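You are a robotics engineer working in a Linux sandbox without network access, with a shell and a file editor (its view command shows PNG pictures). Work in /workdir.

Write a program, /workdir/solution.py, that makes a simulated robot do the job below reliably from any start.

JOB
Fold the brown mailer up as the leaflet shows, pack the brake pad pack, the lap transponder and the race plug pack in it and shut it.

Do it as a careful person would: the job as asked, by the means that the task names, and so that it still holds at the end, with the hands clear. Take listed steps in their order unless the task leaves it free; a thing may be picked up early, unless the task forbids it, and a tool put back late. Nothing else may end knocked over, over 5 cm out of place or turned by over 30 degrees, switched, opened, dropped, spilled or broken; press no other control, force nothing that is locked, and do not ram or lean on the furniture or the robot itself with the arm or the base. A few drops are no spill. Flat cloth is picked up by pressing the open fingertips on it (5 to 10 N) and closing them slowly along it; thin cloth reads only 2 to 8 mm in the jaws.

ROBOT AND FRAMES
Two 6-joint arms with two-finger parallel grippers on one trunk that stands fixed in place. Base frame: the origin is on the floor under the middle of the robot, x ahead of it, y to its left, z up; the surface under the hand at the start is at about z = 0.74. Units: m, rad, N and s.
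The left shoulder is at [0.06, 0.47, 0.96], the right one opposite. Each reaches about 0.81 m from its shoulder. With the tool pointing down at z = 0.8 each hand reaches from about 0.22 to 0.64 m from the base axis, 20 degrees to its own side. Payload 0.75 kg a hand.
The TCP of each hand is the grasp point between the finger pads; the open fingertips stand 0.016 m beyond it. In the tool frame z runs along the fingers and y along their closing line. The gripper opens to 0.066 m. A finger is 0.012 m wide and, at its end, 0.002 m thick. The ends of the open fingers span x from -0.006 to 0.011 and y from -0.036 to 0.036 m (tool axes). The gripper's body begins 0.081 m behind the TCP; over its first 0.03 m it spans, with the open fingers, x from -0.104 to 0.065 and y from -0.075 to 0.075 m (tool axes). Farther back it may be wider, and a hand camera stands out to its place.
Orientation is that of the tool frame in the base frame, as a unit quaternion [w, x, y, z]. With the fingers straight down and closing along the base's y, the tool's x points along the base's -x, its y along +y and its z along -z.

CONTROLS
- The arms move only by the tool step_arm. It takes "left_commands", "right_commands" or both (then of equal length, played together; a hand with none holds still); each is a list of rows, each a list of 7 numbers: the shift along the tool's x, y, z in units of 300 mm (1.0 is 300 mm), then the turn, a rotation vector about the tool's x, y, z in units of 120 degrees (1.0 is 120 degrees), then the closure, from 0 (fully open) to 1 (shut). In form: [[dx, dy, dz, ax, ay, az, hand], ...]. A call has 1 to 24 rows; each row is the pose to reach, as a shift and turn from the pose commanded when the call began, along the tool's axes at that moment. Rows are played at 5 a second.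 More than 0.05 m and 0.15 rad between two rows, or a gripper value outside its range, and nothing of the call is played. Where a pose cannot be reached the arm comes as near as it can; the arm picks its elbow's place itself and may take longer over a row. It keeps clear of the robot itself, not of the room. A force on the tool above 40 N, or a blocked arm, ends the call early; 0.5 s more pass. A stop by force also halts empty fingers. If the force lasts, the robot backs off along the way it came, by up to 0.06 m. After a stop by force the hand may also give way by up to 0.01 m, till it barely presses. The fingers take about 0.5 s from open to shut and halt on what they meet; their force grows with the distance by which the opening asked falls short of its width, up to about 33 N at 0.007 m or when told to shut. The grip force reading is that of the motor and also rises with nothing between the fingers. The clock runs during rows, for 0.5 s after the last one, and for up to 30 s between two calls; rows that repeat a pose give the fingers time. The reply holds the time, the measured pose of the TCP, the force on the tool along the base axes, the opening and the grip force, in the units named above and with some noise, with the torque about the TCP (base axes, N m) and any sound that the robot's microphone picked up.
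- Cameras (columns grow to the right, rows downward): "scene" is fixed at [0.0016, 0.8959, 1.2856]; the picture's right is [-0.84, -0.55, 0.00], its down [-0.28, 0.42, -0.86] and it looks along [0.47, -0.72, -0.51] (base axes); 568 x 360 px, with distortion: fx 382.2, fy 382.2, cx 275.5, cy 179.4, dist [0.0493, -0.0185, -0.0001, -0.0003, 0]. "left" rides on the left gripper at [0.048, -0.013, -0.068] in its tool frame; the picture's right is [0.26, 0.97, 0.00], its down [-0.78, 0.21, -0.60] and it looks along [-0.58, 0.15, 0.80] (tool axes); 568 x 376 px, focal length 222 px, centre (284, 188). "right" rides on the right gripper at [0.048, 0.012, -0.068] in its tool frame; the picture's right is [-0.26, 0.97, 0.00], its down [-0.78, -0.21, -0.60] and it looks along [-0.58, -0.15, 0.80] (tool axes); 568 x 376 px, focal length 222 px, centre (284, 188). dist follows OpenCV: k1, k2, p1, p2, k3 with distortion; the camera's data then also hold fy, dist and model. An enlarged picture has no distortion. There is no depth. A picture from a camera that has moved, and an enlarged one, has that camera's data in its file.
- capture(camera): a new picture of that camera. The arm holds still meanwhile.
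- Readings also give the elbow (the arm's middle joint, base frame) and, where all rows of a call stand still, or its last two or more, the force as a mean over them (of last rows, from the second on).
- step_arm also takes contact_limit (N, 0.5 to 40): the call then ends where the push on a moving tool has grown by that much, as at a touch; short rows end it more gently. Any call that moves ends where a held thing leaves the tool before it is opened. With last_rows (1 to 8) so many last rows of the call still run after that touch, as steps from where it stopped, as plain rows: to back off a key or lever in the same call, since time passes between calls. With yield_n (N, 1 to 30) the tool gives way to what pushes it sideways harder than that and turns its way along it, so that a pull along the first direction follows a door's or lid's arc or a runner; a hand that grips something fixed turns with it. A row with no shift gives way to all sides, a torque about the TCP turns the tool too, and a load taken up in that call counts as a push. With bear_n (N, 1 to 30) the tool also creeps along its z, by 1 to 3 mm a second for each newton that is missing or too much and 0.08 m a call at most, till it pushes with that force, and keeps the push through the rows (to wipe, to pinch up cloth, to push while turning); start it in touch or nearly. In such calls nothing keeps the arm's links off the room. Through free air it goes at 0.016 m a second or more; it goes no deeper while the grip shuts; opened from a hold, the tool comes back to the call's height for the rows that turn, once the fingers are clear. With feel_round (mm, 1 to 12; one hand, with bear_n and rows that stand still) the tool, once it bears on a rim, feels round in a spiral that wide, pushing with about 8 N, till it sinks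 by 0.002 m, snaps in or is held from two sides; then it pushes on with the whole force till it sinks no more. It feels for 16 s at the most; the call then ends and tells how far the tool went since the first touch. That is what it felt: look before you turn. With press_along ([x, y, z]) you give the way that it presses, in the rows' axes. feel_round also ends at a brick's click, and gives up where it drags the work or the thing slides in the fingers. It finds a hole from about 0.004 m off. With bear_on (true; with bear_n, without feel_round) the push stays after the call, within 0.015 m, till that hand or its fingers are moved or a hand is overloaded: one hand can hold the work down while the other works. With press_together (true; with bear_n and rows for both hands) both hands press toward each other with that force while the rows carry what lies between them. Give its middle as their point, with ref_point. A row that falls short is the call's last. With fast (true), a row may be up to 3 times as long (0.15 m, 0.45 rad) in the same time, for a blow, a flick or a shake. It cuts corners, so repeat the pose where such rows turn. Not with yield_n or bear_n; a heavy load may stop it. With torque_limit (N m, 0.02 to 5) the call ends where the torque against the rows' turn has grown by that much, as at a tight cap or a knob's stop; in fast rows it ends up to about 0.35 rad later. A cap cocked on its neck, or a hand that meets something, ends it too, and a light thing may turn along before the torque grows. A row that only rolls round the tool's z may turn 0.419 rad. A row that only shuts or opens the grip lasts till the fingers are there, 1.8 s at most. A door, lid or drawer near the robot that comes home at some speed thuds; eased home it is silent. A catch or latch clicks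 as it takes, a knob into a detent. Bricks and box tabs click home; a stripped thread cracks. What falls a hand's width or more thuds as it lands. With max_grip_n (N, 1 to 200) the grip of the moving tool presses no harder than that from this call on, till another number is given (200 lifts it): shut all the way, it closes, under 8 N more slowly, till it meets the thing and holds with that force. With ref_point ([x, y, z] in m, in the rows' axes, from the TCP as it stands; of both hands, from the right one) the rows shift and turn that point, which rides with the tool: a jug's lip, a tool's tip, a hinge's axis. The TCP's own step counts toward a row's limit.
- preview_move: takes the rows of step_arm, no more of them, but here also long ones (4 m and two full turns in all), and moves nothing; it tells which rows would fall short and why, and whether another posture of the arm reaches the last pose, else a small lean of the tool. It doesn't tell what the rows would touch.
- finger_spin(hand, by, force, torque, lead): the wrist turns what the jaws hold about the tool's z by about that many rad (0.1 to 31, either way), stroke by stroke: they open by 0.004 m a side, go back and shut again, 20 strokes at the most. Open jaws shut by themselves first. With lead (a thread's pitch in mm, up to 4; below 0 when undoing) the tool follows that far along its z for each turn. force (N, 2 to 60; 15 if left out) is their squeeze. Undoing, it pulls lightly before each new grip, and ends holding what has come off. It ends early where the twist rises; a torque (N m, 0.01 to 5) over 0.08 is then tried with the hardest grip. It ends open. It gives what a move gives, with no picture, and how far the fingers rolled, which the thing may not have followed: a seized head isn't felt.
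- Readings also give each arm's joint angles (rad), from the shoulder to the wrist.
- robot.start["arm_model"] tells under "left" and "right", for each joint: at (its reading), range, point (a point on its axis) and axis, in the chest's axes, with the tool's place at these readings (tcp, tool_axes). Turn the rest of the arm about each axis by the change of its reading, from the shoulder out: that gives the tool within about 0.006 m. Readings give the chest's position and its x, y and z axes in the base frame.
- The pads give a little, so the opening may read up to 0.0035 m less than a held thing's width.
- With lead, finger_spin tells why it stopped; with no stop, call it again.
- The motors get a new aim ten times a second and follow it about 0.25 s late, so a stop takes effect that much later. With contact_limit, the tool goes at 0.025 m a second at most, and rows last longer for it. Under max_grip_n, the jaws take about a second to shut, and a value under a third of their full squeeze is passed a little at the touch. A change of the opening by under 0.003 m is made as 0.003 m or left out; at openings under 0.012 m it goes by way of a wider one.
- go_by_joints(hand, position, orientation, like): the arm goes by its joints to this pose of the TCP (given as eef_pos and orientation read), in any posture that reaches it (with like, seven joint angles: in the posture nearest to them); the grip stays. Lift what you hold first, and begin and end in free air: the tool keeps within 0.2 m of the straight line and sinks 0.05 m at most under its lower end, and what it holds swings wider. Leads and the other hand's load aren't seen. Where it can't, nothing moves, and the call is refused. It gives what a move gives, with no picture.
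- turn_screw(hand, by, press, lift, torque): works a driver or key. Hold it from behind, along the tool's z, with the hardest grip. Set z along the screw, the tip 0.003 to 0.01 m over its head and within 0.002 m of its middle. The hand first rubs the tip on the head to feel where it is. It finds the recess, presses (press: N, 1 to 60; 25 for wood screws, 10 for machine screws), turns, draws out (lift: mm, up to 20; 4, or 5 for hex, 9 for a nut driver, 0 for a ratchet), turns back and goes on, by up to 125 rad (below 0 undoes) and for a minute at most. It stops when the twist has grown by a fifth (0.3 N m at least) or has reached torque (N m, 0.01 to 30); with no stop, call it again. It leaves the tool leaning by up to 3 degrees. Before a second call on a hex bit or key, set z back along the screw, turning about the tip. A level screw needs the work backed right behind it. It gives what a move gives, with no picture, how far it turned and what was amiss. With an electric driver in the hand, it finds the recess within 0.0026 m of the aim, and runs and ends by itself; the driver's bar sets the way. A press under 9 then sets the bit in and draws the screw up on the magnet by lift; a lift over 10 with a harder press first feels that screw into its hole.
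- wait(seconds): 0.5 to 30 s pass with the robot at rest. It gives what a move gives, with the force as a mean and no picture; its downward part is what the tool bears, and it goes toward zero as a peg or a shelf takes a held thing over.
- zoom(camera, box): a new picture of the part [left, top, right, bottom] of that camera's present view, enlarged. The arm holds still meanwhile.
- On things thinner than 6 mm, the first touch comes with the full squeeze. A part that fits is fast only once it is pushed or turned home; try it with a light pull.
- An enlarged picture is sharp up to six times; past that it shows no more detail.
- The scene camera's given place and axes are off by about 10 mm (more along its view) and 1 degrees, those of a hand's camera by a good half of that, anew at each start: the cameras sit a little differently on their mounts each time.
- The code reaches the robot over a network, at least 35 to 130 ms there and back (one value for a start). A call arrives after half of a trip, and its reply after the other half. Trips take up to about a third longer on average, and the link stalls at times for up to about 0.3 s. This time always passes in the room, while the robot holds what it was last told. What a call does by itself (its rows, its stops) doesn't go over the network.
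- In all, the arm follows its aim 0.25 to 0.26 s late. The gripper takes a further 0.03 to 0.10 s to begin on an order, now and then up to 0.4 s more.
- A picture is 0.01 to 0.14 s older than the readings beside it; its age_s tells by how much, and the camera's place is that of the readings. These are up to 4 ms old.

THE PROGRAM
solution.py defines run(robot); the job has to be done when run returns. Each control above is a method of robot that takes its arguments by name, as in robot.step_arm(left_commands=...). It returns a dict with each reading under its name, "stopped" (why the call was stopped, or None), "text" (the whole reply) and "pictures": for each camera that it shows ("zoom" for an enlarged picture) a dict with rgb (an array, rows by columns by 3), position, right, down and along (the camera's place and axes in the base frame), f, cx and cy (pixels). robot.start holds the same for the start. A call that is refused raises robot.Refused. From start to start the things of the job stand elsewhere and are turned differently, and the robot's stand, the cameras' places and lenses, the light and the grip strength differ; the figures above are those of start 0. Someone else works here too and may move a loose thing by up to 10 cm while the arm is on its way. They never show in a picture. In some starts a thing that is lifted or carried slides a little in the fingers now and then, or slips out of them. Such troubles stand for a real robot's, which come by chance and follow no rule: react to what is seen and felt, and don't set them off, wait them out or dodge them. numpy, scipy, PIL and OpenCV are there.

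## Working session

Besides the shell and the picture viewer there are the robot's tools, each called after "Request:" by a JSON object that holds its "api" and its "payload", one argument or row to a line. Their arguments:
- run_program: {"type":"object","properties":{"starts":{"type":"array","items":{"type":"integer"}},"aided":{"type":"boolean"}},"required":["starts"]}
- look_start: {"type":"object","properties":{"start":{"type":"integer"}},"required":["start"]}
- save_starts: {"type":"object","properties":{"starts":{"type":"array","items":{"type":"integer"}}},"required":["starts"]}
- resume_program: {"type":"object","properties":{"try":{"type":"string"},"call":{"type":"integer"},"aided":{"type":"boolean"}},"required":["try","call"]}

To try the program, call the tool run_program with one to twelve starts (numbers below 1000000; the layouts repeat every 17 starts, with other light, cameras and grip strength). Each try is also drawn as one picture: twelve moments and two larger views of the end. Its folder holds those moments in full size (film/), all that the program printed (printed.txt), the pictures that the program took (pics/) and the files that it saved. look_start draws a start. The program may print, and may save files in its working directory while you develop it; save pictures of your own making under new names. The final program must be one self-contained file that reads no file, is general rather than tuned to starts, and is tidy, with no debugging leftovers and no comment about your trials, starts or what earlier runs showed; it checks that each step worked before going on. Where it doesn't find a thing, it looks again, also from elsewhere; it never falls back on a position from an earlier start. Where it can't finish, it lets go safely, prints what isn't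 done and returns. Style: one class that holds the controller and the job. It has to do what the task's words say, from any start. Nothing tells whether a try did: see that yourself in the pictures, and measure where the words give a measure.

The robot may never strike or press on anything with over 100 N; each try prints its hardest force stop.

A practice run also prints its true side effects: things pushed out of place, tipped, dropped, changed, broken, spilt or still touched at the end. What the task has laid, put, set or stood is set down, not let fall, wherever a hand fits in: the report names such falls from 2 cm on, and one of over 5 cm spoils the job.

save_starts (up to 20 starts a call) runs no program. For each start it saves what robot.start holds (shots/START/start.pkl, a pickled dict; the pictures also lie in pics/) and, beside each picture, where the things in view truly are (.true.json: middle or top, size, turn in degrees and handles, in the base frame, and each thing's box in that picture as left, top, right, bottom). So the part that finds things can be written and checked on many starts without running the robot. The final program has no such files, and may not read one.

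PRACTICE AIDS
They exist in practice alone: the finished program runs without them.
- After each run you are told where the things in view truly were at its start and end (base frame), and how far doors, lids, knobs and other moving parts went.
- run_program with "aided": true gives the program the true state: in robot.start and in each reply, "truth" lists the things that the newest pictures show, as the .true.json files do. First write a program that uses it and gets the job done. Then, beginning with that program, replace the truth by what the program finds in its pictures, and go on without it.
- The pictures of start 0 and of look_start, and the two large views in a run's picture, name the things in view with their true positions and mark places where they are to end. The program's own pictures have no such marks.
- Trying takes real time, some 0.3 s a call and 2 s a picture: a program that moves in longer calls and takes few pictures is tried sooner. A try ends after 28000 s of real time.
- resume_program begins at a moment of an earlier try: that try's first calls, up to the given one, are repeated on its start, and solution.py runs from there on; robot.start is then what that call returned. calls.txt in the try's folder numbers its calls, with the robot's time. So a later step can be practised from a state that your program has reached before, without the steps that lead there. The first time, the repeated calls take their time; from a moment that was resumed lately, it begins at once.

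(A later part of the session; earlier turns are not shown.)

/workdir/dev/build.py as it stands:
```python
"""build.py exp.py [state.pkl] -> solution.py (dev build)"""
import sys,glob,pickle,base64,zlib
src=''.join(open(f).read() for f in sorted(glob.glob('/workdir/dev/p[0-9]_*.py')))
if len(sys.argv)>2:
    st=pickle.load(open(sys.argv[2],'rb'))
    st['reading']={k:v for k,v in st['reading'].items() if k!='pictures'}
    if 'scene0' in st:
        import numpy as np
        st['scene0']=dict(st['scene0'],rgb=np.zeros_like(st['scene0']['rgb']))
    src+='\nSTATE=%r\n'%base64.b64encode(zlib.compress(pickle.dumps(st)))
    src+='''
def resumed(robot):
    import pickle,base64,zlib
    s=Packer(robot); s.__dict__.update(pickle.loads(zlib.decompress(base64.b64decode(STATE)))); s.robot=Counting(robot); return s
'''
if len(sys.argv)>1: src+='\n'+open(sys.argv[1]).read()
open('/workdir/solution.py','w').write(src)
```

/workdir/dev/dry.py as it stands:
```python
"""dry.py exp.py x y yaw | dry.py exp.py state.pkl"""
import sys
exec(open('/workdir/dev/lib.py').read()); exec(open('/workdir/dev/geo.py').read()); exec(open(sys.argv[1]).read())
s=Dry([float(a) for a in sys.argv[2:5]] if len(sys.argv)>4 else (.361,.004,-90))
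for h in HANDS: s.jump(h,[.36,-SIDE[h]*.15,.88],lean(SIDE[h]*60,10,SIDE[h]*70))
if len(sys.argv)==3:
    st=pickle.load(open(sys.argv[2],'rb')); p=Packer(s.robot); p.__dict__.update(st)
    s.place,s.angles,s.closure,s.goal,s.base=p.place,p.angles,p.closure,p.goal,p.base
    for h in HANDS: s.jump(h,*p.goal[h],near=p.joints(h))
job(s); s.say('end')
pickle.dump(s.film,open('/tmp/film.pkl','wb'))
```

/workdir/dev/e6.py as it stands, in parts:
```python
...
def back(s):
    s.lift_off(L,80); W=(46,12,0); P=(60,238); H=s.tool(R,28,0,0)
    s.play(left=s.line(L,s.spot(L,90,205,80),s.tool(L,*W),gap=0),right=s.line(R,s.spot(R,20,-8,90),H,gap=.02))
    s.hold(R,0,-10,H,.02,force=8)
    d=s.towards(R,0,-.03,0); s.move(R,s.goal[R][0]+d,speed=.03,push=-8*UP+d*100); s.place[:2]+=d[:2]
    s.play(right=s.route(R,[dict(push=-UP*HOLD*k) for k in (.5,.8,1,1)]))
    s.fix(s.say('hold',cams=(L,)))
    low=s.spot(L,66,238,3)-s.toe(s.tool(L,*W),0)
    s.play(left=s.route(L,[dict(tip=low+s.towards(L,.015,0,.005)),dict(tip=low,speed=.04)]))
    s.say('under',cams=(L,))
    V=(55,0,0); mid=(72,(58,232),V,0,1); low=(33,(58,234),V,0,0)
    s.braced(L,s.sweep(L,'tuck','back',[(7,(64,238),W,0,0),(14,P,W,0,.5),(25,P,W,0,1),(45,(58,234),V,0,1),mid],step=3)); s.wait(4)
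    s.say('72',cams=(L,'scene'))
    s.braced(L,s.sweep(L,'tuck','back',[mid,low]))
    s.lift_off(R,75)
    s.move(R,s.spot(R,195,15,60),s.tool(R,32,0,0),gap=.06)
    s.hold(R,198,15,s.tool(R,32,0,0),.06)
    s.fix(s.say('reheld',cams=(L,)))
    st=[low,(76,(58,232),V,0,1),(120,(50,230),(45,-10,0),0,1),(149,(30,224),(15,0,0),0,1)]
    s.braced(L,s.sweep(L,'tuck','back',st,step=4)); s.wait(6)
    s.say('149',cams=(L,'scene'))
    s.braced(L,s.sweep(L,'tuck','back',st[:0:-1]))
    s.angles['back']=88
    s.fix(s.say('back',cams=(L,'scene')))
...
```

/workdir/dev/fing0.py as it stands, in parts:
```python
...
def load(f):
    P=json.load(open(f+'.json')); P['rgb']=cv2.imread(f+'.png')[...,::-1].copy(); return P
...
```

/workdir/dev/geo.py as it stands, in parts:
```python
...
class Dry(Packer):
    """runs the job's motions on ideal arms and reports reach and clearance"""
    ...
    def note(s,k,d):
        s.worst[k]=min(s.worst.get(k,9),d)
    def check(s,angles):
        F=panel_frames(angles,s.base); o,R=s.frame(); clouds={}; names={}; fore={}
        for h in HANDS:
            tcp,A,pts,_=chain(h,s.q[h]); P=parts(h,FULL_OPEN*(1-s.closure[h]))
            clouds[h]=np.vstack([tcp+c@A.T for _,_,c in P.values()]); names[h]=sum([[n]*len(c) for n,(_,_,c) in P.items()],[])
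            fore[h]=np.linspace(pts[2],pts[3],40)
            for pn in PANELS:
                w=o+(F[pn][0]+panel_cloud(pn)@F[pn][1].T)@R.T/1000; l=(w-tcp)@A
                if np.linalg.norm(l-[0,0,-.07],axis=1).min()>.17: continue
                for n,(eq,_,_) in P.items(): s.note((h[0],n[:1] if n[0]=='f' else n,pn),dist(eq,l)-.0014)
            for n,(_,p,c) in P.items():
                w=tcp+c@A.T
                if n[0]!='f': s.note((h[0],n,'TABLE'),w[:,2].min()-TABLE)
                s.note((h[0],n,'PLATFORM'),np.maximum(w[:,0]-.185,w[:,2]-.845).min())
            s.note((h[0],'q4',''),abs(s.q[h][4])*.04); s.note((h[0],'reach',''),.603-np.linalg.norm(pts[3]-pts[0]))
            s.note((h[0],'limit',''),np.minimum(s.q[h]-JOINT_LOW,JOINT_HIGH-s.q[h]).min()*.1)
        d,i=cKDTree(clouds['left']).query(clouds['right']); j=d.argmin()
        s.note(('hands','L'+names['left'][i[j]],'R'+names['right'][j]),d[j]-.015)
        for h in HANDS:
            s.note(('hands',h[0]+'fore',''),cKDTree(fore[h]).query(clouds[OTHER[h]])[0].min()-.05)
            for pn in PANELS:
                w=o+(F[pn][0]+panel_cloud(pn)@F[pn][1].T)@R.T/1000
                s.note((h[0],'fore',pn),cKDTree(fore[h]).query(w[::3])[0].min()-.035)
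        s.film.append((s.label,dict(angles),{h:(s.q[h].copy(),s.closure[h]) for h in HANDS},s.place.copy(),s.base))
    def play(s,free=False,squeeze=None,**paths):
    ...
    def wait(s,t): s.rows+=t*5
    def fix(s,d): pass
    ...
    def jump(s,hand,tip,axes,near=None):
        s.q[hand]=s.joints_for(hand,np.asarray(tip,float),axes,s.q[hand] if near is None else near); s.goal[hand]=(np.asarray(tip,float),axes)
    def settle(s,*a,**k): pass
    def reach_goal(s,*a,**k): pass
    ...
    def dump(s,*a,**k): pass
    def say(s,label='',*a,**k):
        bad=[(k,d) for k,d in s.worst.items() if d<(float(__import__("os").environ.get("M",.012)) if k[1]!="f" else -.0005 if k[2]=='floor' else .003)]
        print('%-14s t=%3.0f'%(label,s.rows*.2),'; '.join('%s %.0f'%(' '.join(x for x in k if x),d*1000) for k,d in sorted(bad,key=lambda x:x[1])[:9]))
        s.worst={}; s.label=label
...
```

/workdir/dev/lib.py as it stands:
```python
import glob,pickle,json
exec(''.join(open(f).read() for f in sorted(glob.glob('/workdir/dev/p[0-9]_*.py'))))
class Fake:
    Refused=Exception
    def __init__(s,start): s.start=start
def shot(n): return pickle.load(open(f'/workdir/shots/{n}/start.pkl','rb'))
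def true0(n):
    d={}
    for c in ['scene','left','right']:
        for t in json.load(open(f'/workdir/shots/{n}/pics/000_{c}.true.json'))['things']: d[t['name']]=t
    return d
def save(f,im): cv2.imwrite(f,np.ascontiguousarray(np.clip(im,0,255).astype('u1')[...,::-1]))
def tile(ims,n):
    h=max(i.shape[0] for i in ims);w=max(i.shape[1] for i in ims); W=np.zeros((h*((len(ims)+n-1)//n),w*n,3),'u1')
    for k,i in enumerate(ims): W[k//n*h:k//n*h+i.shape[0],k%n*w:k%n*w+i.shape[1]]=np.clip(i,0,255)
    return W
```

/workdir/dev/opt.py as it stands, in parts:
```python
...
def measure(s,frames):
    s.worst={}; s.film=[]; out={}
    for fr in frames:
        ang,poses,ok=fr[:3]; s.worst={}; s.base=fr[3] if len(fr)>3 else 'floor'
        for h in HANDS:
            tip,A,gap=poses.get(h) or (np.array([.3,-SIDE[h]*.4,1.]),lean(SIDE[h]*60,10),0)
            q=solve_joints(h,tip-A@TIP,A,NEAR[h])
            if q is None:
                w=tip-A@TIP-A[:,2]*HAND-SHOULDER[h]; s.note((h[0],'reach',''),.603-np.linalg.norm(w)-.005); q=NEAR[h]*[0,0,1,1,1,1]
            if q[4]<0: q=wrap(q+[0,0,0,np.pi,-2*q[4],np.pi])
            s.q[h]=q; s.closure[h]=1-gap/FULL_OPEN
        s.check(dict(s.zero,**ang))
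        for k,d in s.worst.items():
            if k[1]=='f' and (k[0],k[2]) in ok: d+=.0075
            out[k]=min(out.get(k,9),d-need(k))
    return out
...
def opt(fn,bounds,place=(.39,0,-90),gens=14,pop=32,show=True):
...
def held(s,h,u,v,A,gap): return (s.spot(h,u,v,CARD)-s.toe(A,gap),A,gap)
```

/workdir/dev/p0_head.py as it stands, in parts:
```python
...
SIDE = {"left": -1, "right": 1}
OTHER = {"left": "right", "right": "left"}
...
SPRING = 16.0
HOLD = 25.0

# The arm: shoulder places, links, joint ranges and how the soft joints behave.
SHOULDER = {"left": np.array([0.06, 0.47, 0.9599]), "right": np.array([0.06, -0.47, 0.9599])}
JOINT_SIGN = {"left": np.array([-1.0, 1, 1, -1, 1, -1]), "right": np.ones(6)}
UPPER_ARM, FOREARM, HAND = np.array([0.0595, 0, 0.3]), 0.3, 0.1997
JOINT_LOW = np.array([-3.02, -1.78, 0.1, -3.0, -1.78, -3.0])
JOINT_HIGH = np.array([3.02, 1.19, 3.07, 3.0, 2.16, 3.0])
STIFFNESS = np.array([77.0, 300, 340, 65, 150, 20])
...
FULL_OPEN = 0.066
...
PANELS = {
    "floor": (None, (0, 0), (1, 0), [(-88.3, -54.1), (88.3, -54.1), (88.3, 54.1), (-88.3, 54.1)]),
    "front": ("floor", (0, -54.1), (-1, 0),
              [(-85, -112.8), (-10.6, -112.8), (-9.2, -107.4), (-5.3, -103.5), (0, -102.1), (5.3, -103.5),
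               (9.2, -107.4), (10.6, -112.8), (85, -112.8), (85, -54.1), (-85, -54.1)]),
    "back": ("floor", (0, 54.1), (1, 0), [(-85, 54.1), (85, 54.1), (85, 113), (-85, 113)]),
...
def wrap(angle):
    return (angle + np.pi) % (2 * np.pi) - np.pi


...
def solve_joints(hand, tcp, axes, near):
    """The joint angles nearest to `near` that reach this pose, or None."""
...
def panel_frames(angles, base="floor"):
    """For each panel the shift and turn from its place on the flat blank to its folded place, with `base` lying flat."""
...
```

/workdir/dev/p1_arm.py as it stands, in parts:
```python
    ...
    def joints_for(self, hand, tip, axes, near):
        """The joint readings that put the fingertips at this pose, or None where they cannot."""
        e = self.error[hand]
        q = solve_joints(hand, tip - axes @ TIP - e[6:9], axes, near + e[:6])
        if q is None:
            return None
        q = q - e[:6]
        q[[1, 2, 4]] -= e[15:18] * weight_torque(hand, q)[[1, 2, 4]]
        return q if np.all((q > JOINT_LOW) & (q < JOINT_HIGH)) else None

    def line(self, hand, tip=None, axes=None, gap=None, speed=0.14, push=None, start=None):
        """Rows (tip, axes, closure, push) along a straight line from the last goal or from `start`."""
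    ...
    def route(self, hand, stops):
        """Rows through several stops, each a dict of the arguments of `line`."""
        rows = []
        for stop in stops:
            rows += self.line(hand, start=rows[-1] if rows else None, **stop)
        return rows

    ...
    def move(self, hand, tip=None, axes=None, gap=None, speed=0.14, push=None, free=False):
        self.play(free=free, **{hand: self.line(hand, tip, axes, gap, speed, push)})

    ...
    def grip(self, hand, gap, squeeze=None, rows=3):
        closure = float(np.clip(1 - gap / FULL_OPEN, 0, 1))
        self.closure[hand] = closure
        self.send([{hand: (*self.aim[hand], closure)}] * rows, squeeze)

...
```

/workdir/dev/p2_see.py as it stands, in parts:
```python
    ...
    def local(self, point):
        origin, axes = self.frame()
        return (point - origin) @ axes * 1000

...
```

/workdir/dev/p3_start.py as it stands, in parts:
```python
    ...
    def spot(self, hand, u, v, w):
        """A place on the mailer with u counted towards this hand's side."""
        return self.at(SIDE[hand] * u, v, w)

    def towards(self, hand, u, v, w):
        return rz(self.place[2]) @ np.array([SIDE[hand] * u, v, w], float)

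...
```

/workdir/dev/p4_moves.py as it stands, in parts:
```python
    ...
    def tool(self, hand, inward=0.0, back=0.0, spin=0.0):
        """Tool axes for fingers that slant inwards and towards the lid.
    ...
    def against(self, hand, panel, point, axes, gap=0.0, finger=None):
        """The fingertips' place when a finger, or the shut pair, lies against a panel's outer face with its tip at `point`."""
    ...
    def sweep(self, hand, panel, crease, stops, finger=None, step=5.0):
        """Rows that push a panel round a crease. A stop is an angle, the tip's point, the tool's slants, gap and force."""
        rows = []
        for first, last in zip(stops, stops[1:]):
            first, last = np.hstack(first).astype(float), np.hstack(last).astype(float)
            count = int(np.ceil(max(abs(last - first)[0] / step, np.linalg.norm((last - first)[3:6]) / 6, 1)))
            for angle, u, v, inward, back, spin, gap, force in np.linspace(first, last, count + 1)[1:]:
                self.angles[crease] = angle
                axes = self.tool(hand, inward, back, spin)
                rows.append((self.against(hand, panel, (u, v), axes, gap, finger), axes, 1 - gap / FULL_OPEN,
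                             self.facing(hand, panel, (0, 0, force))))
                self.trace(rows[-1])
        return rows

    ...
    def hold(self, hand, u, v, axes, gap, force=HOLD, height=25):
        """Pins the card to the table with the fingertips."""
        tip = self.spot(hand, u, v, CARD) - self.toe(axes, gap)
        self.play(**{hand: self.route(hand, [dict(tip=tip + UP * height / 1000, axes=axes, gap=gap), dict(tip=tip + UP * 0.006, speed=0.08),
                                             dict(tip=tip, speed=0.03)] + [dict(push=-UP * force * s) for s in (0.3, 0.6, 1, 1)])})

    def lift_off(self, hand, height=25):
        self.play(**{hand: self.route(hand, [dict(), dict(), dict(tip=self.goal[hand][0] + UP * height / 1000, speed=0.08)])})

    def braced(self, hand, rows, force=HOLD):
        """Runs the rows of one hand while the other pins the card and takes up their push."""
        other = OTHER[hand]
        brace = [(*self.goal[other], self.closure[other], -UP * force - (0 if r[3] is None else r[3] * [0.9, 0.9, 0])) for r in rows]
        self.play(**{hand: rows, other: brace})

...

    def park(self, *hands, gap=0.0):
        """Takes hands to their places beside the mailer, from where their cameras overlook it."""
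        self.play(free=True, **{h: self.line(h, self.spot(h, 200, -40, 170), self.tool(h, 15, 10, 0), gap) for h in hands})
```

View /tmp/a.png

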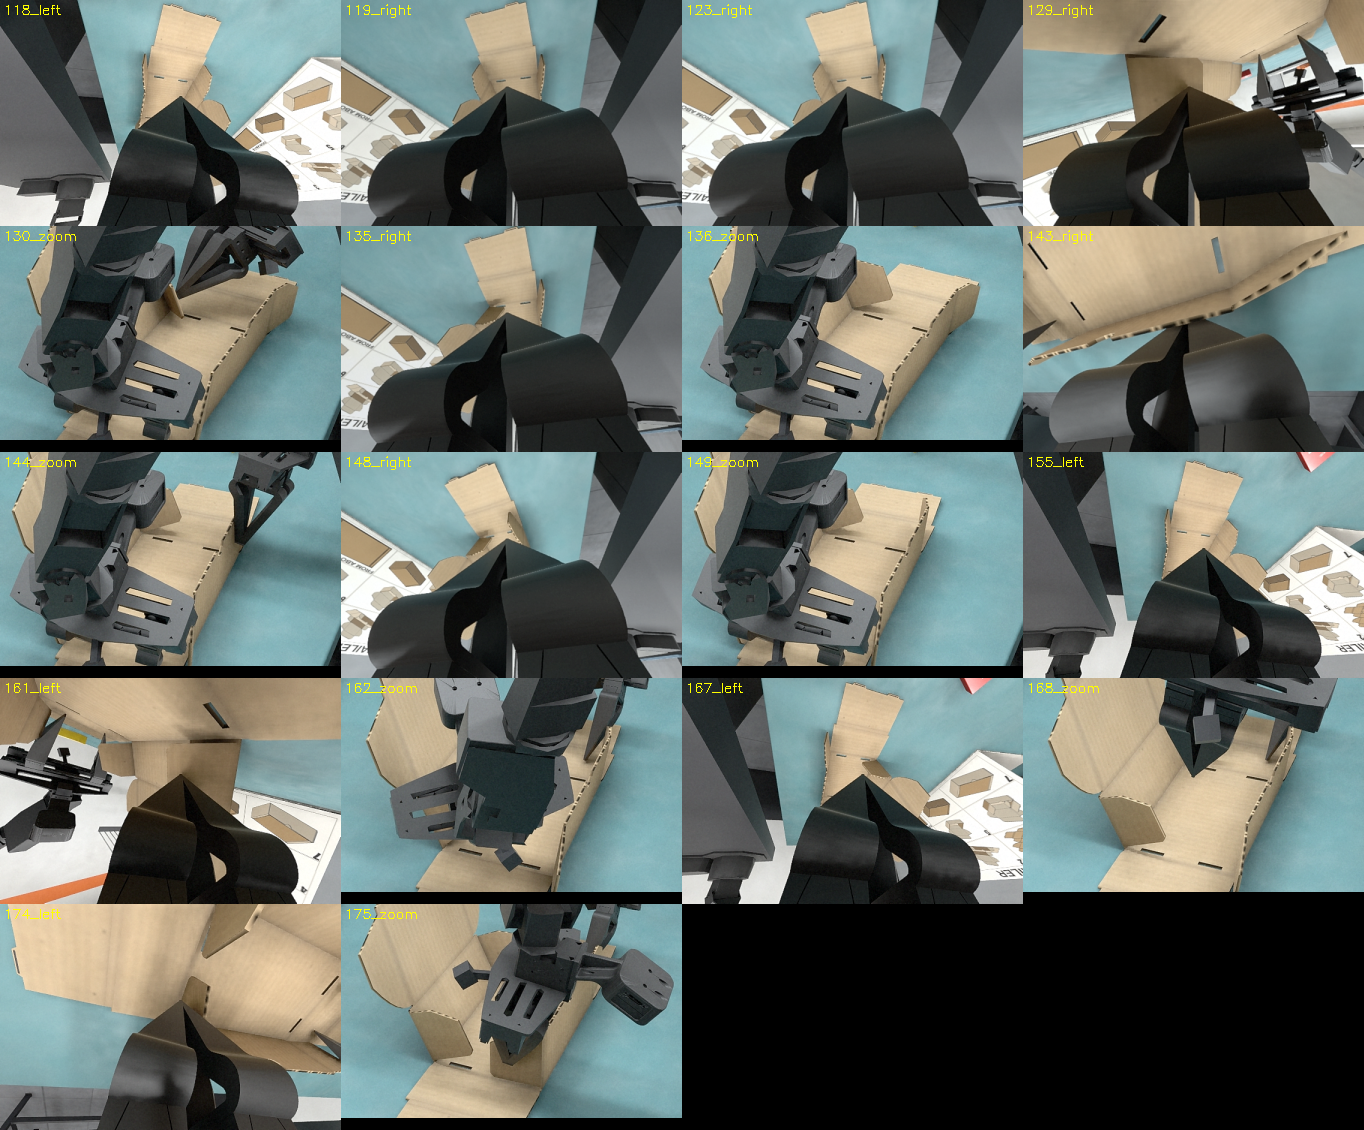

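```bash
cd /workdir
cat >> dev/opt.py <<'E'
def flank_gap(s,h,panel,tip,A,above):
    """how far (mm) the shut fingers' flanks, higher than `above` on the wall, stay off the panel's outer face"""
    t=np.linspace(0,1,60)[:,None]
    fl=np.vstack([(1-t)*[x0,sg*2,0]+t*[x1,sg*26,-51] for x0,x1 in ((-5.5,-22),(4.5,19)) for sg in (-1,1)])
    sh,ax=panel_frames(s.angles)[panel]; f=(s.local(tip+fl@A.T/1000)-sh)@ax
    o=np.array(PANELS[panel][3],np.float32)
    m=np.array([cv2.pointPolygonTest(o,(p[0],p[1]),False)>=0 and abs(p[1])-54>above for p in f])
    return -f[m,2].max() if m.any() else 9
E
cat > /tmp/o1.py <<'E'
exec(open('/workdir/dev/opt.py').read())
K=(-13,45,100,160)
def ear(s,P,which):
    fr=[]; sg=1 if which=='back' else -1; name='right %s ear'%which; ex=0
    s.angles.update(front=86,back=85,lid=3); s.angles['right front ear']=-13
    if which=='front': s.angles['right back ear']=92
    T=np.array([[getattr(P,c+str(k)) for k in range(4)] for c in 'ibs'])
    for a in (-24,15,45,75,100,130,160):
        s.angles[name]=a; A=s.tool(R,*[np.interp(a,K,t) for t in T]); hh=np.interp(a,K,(P.h0,P.h1,P.h2,11))
        tip=s.against(R,name,(85+P.r,sg*(54+hh)),A)
        if which=='front' or a>90: ex+=min(flank_gap(s,R,name,tip,A,hh+10)-1,0)**2*5
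        fr.append((dict(s.angles),{L:held(s,L,122,0,s.tool(L,36,0,0),.046),R:(tip,A,0)},{('l','left outer'),('r',name),('r','floor'),('r','right outer')}))
    return fr,ex+(np.diff(T)**2).sum()/600+((P.r-36)/2)**2+((P.h0-12)/5)**2+((P.h1-12)/4)**2+((P.h2-14)/3)**2
def back_ear(s,P): return ear(s,P,'back')
def front_ear(s,P): return ear(s,P,'front')
def B(T,h): return {**{'i%d'%k:(T[k][0],-10,60) for k in range(4)},**{'b%d'%k:(T[k][1],-35,45) for k in range(4)},**{'s%d'%k:(T[k][2],max(T[k][2]-70,-120),min(T[k][2]+70,120)) for k in range(4)},'r':(36,28,42),**{'h%d'%k:(h[k],11,h[k]+6) for k in range(3)}}
pl=(.375,0,-90)
opt(back_ear,B(((52,0,10),(52,0,10),(46,18,30),(30,30,50)),(28,28,18)),pl,gens=26)
opt(front_ear,B(((0,20,80),(16,16,45),(24,5,-10),(10,-20,-60)),(12,12,12)),pl,gens=22)
E
time python3 /tmp/o1.py
```

```text
back_ear cost 187 extra 38 i0=31 i1=54 i2=21 i3=0 b0=-30 b1=8 b2=35 b3=33 s0=31 s1=23 s2=22 s3=13 r=38 h0=32 h1=25 h2=19
    short: r rail front -9; r rail lid -7; r q4  -4; r rail right wing -2; r rail right front ear -2; hands Lhouse Rhouse -2; r cam right front ear -1
front_ear cost 33 extra 45 i0=12 i1=-8 i2=0 i3=-8 b0=-7 b1=8 b2=12 b3=14 s0=36 s1=-17 s2=-61 s3=-54 r=38 h0=12 h1=13 h2=12
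    short: r f front -1; r f right front ear 1
real	2m13.470s
user	4m18.851s
sys	0m0.233s
```

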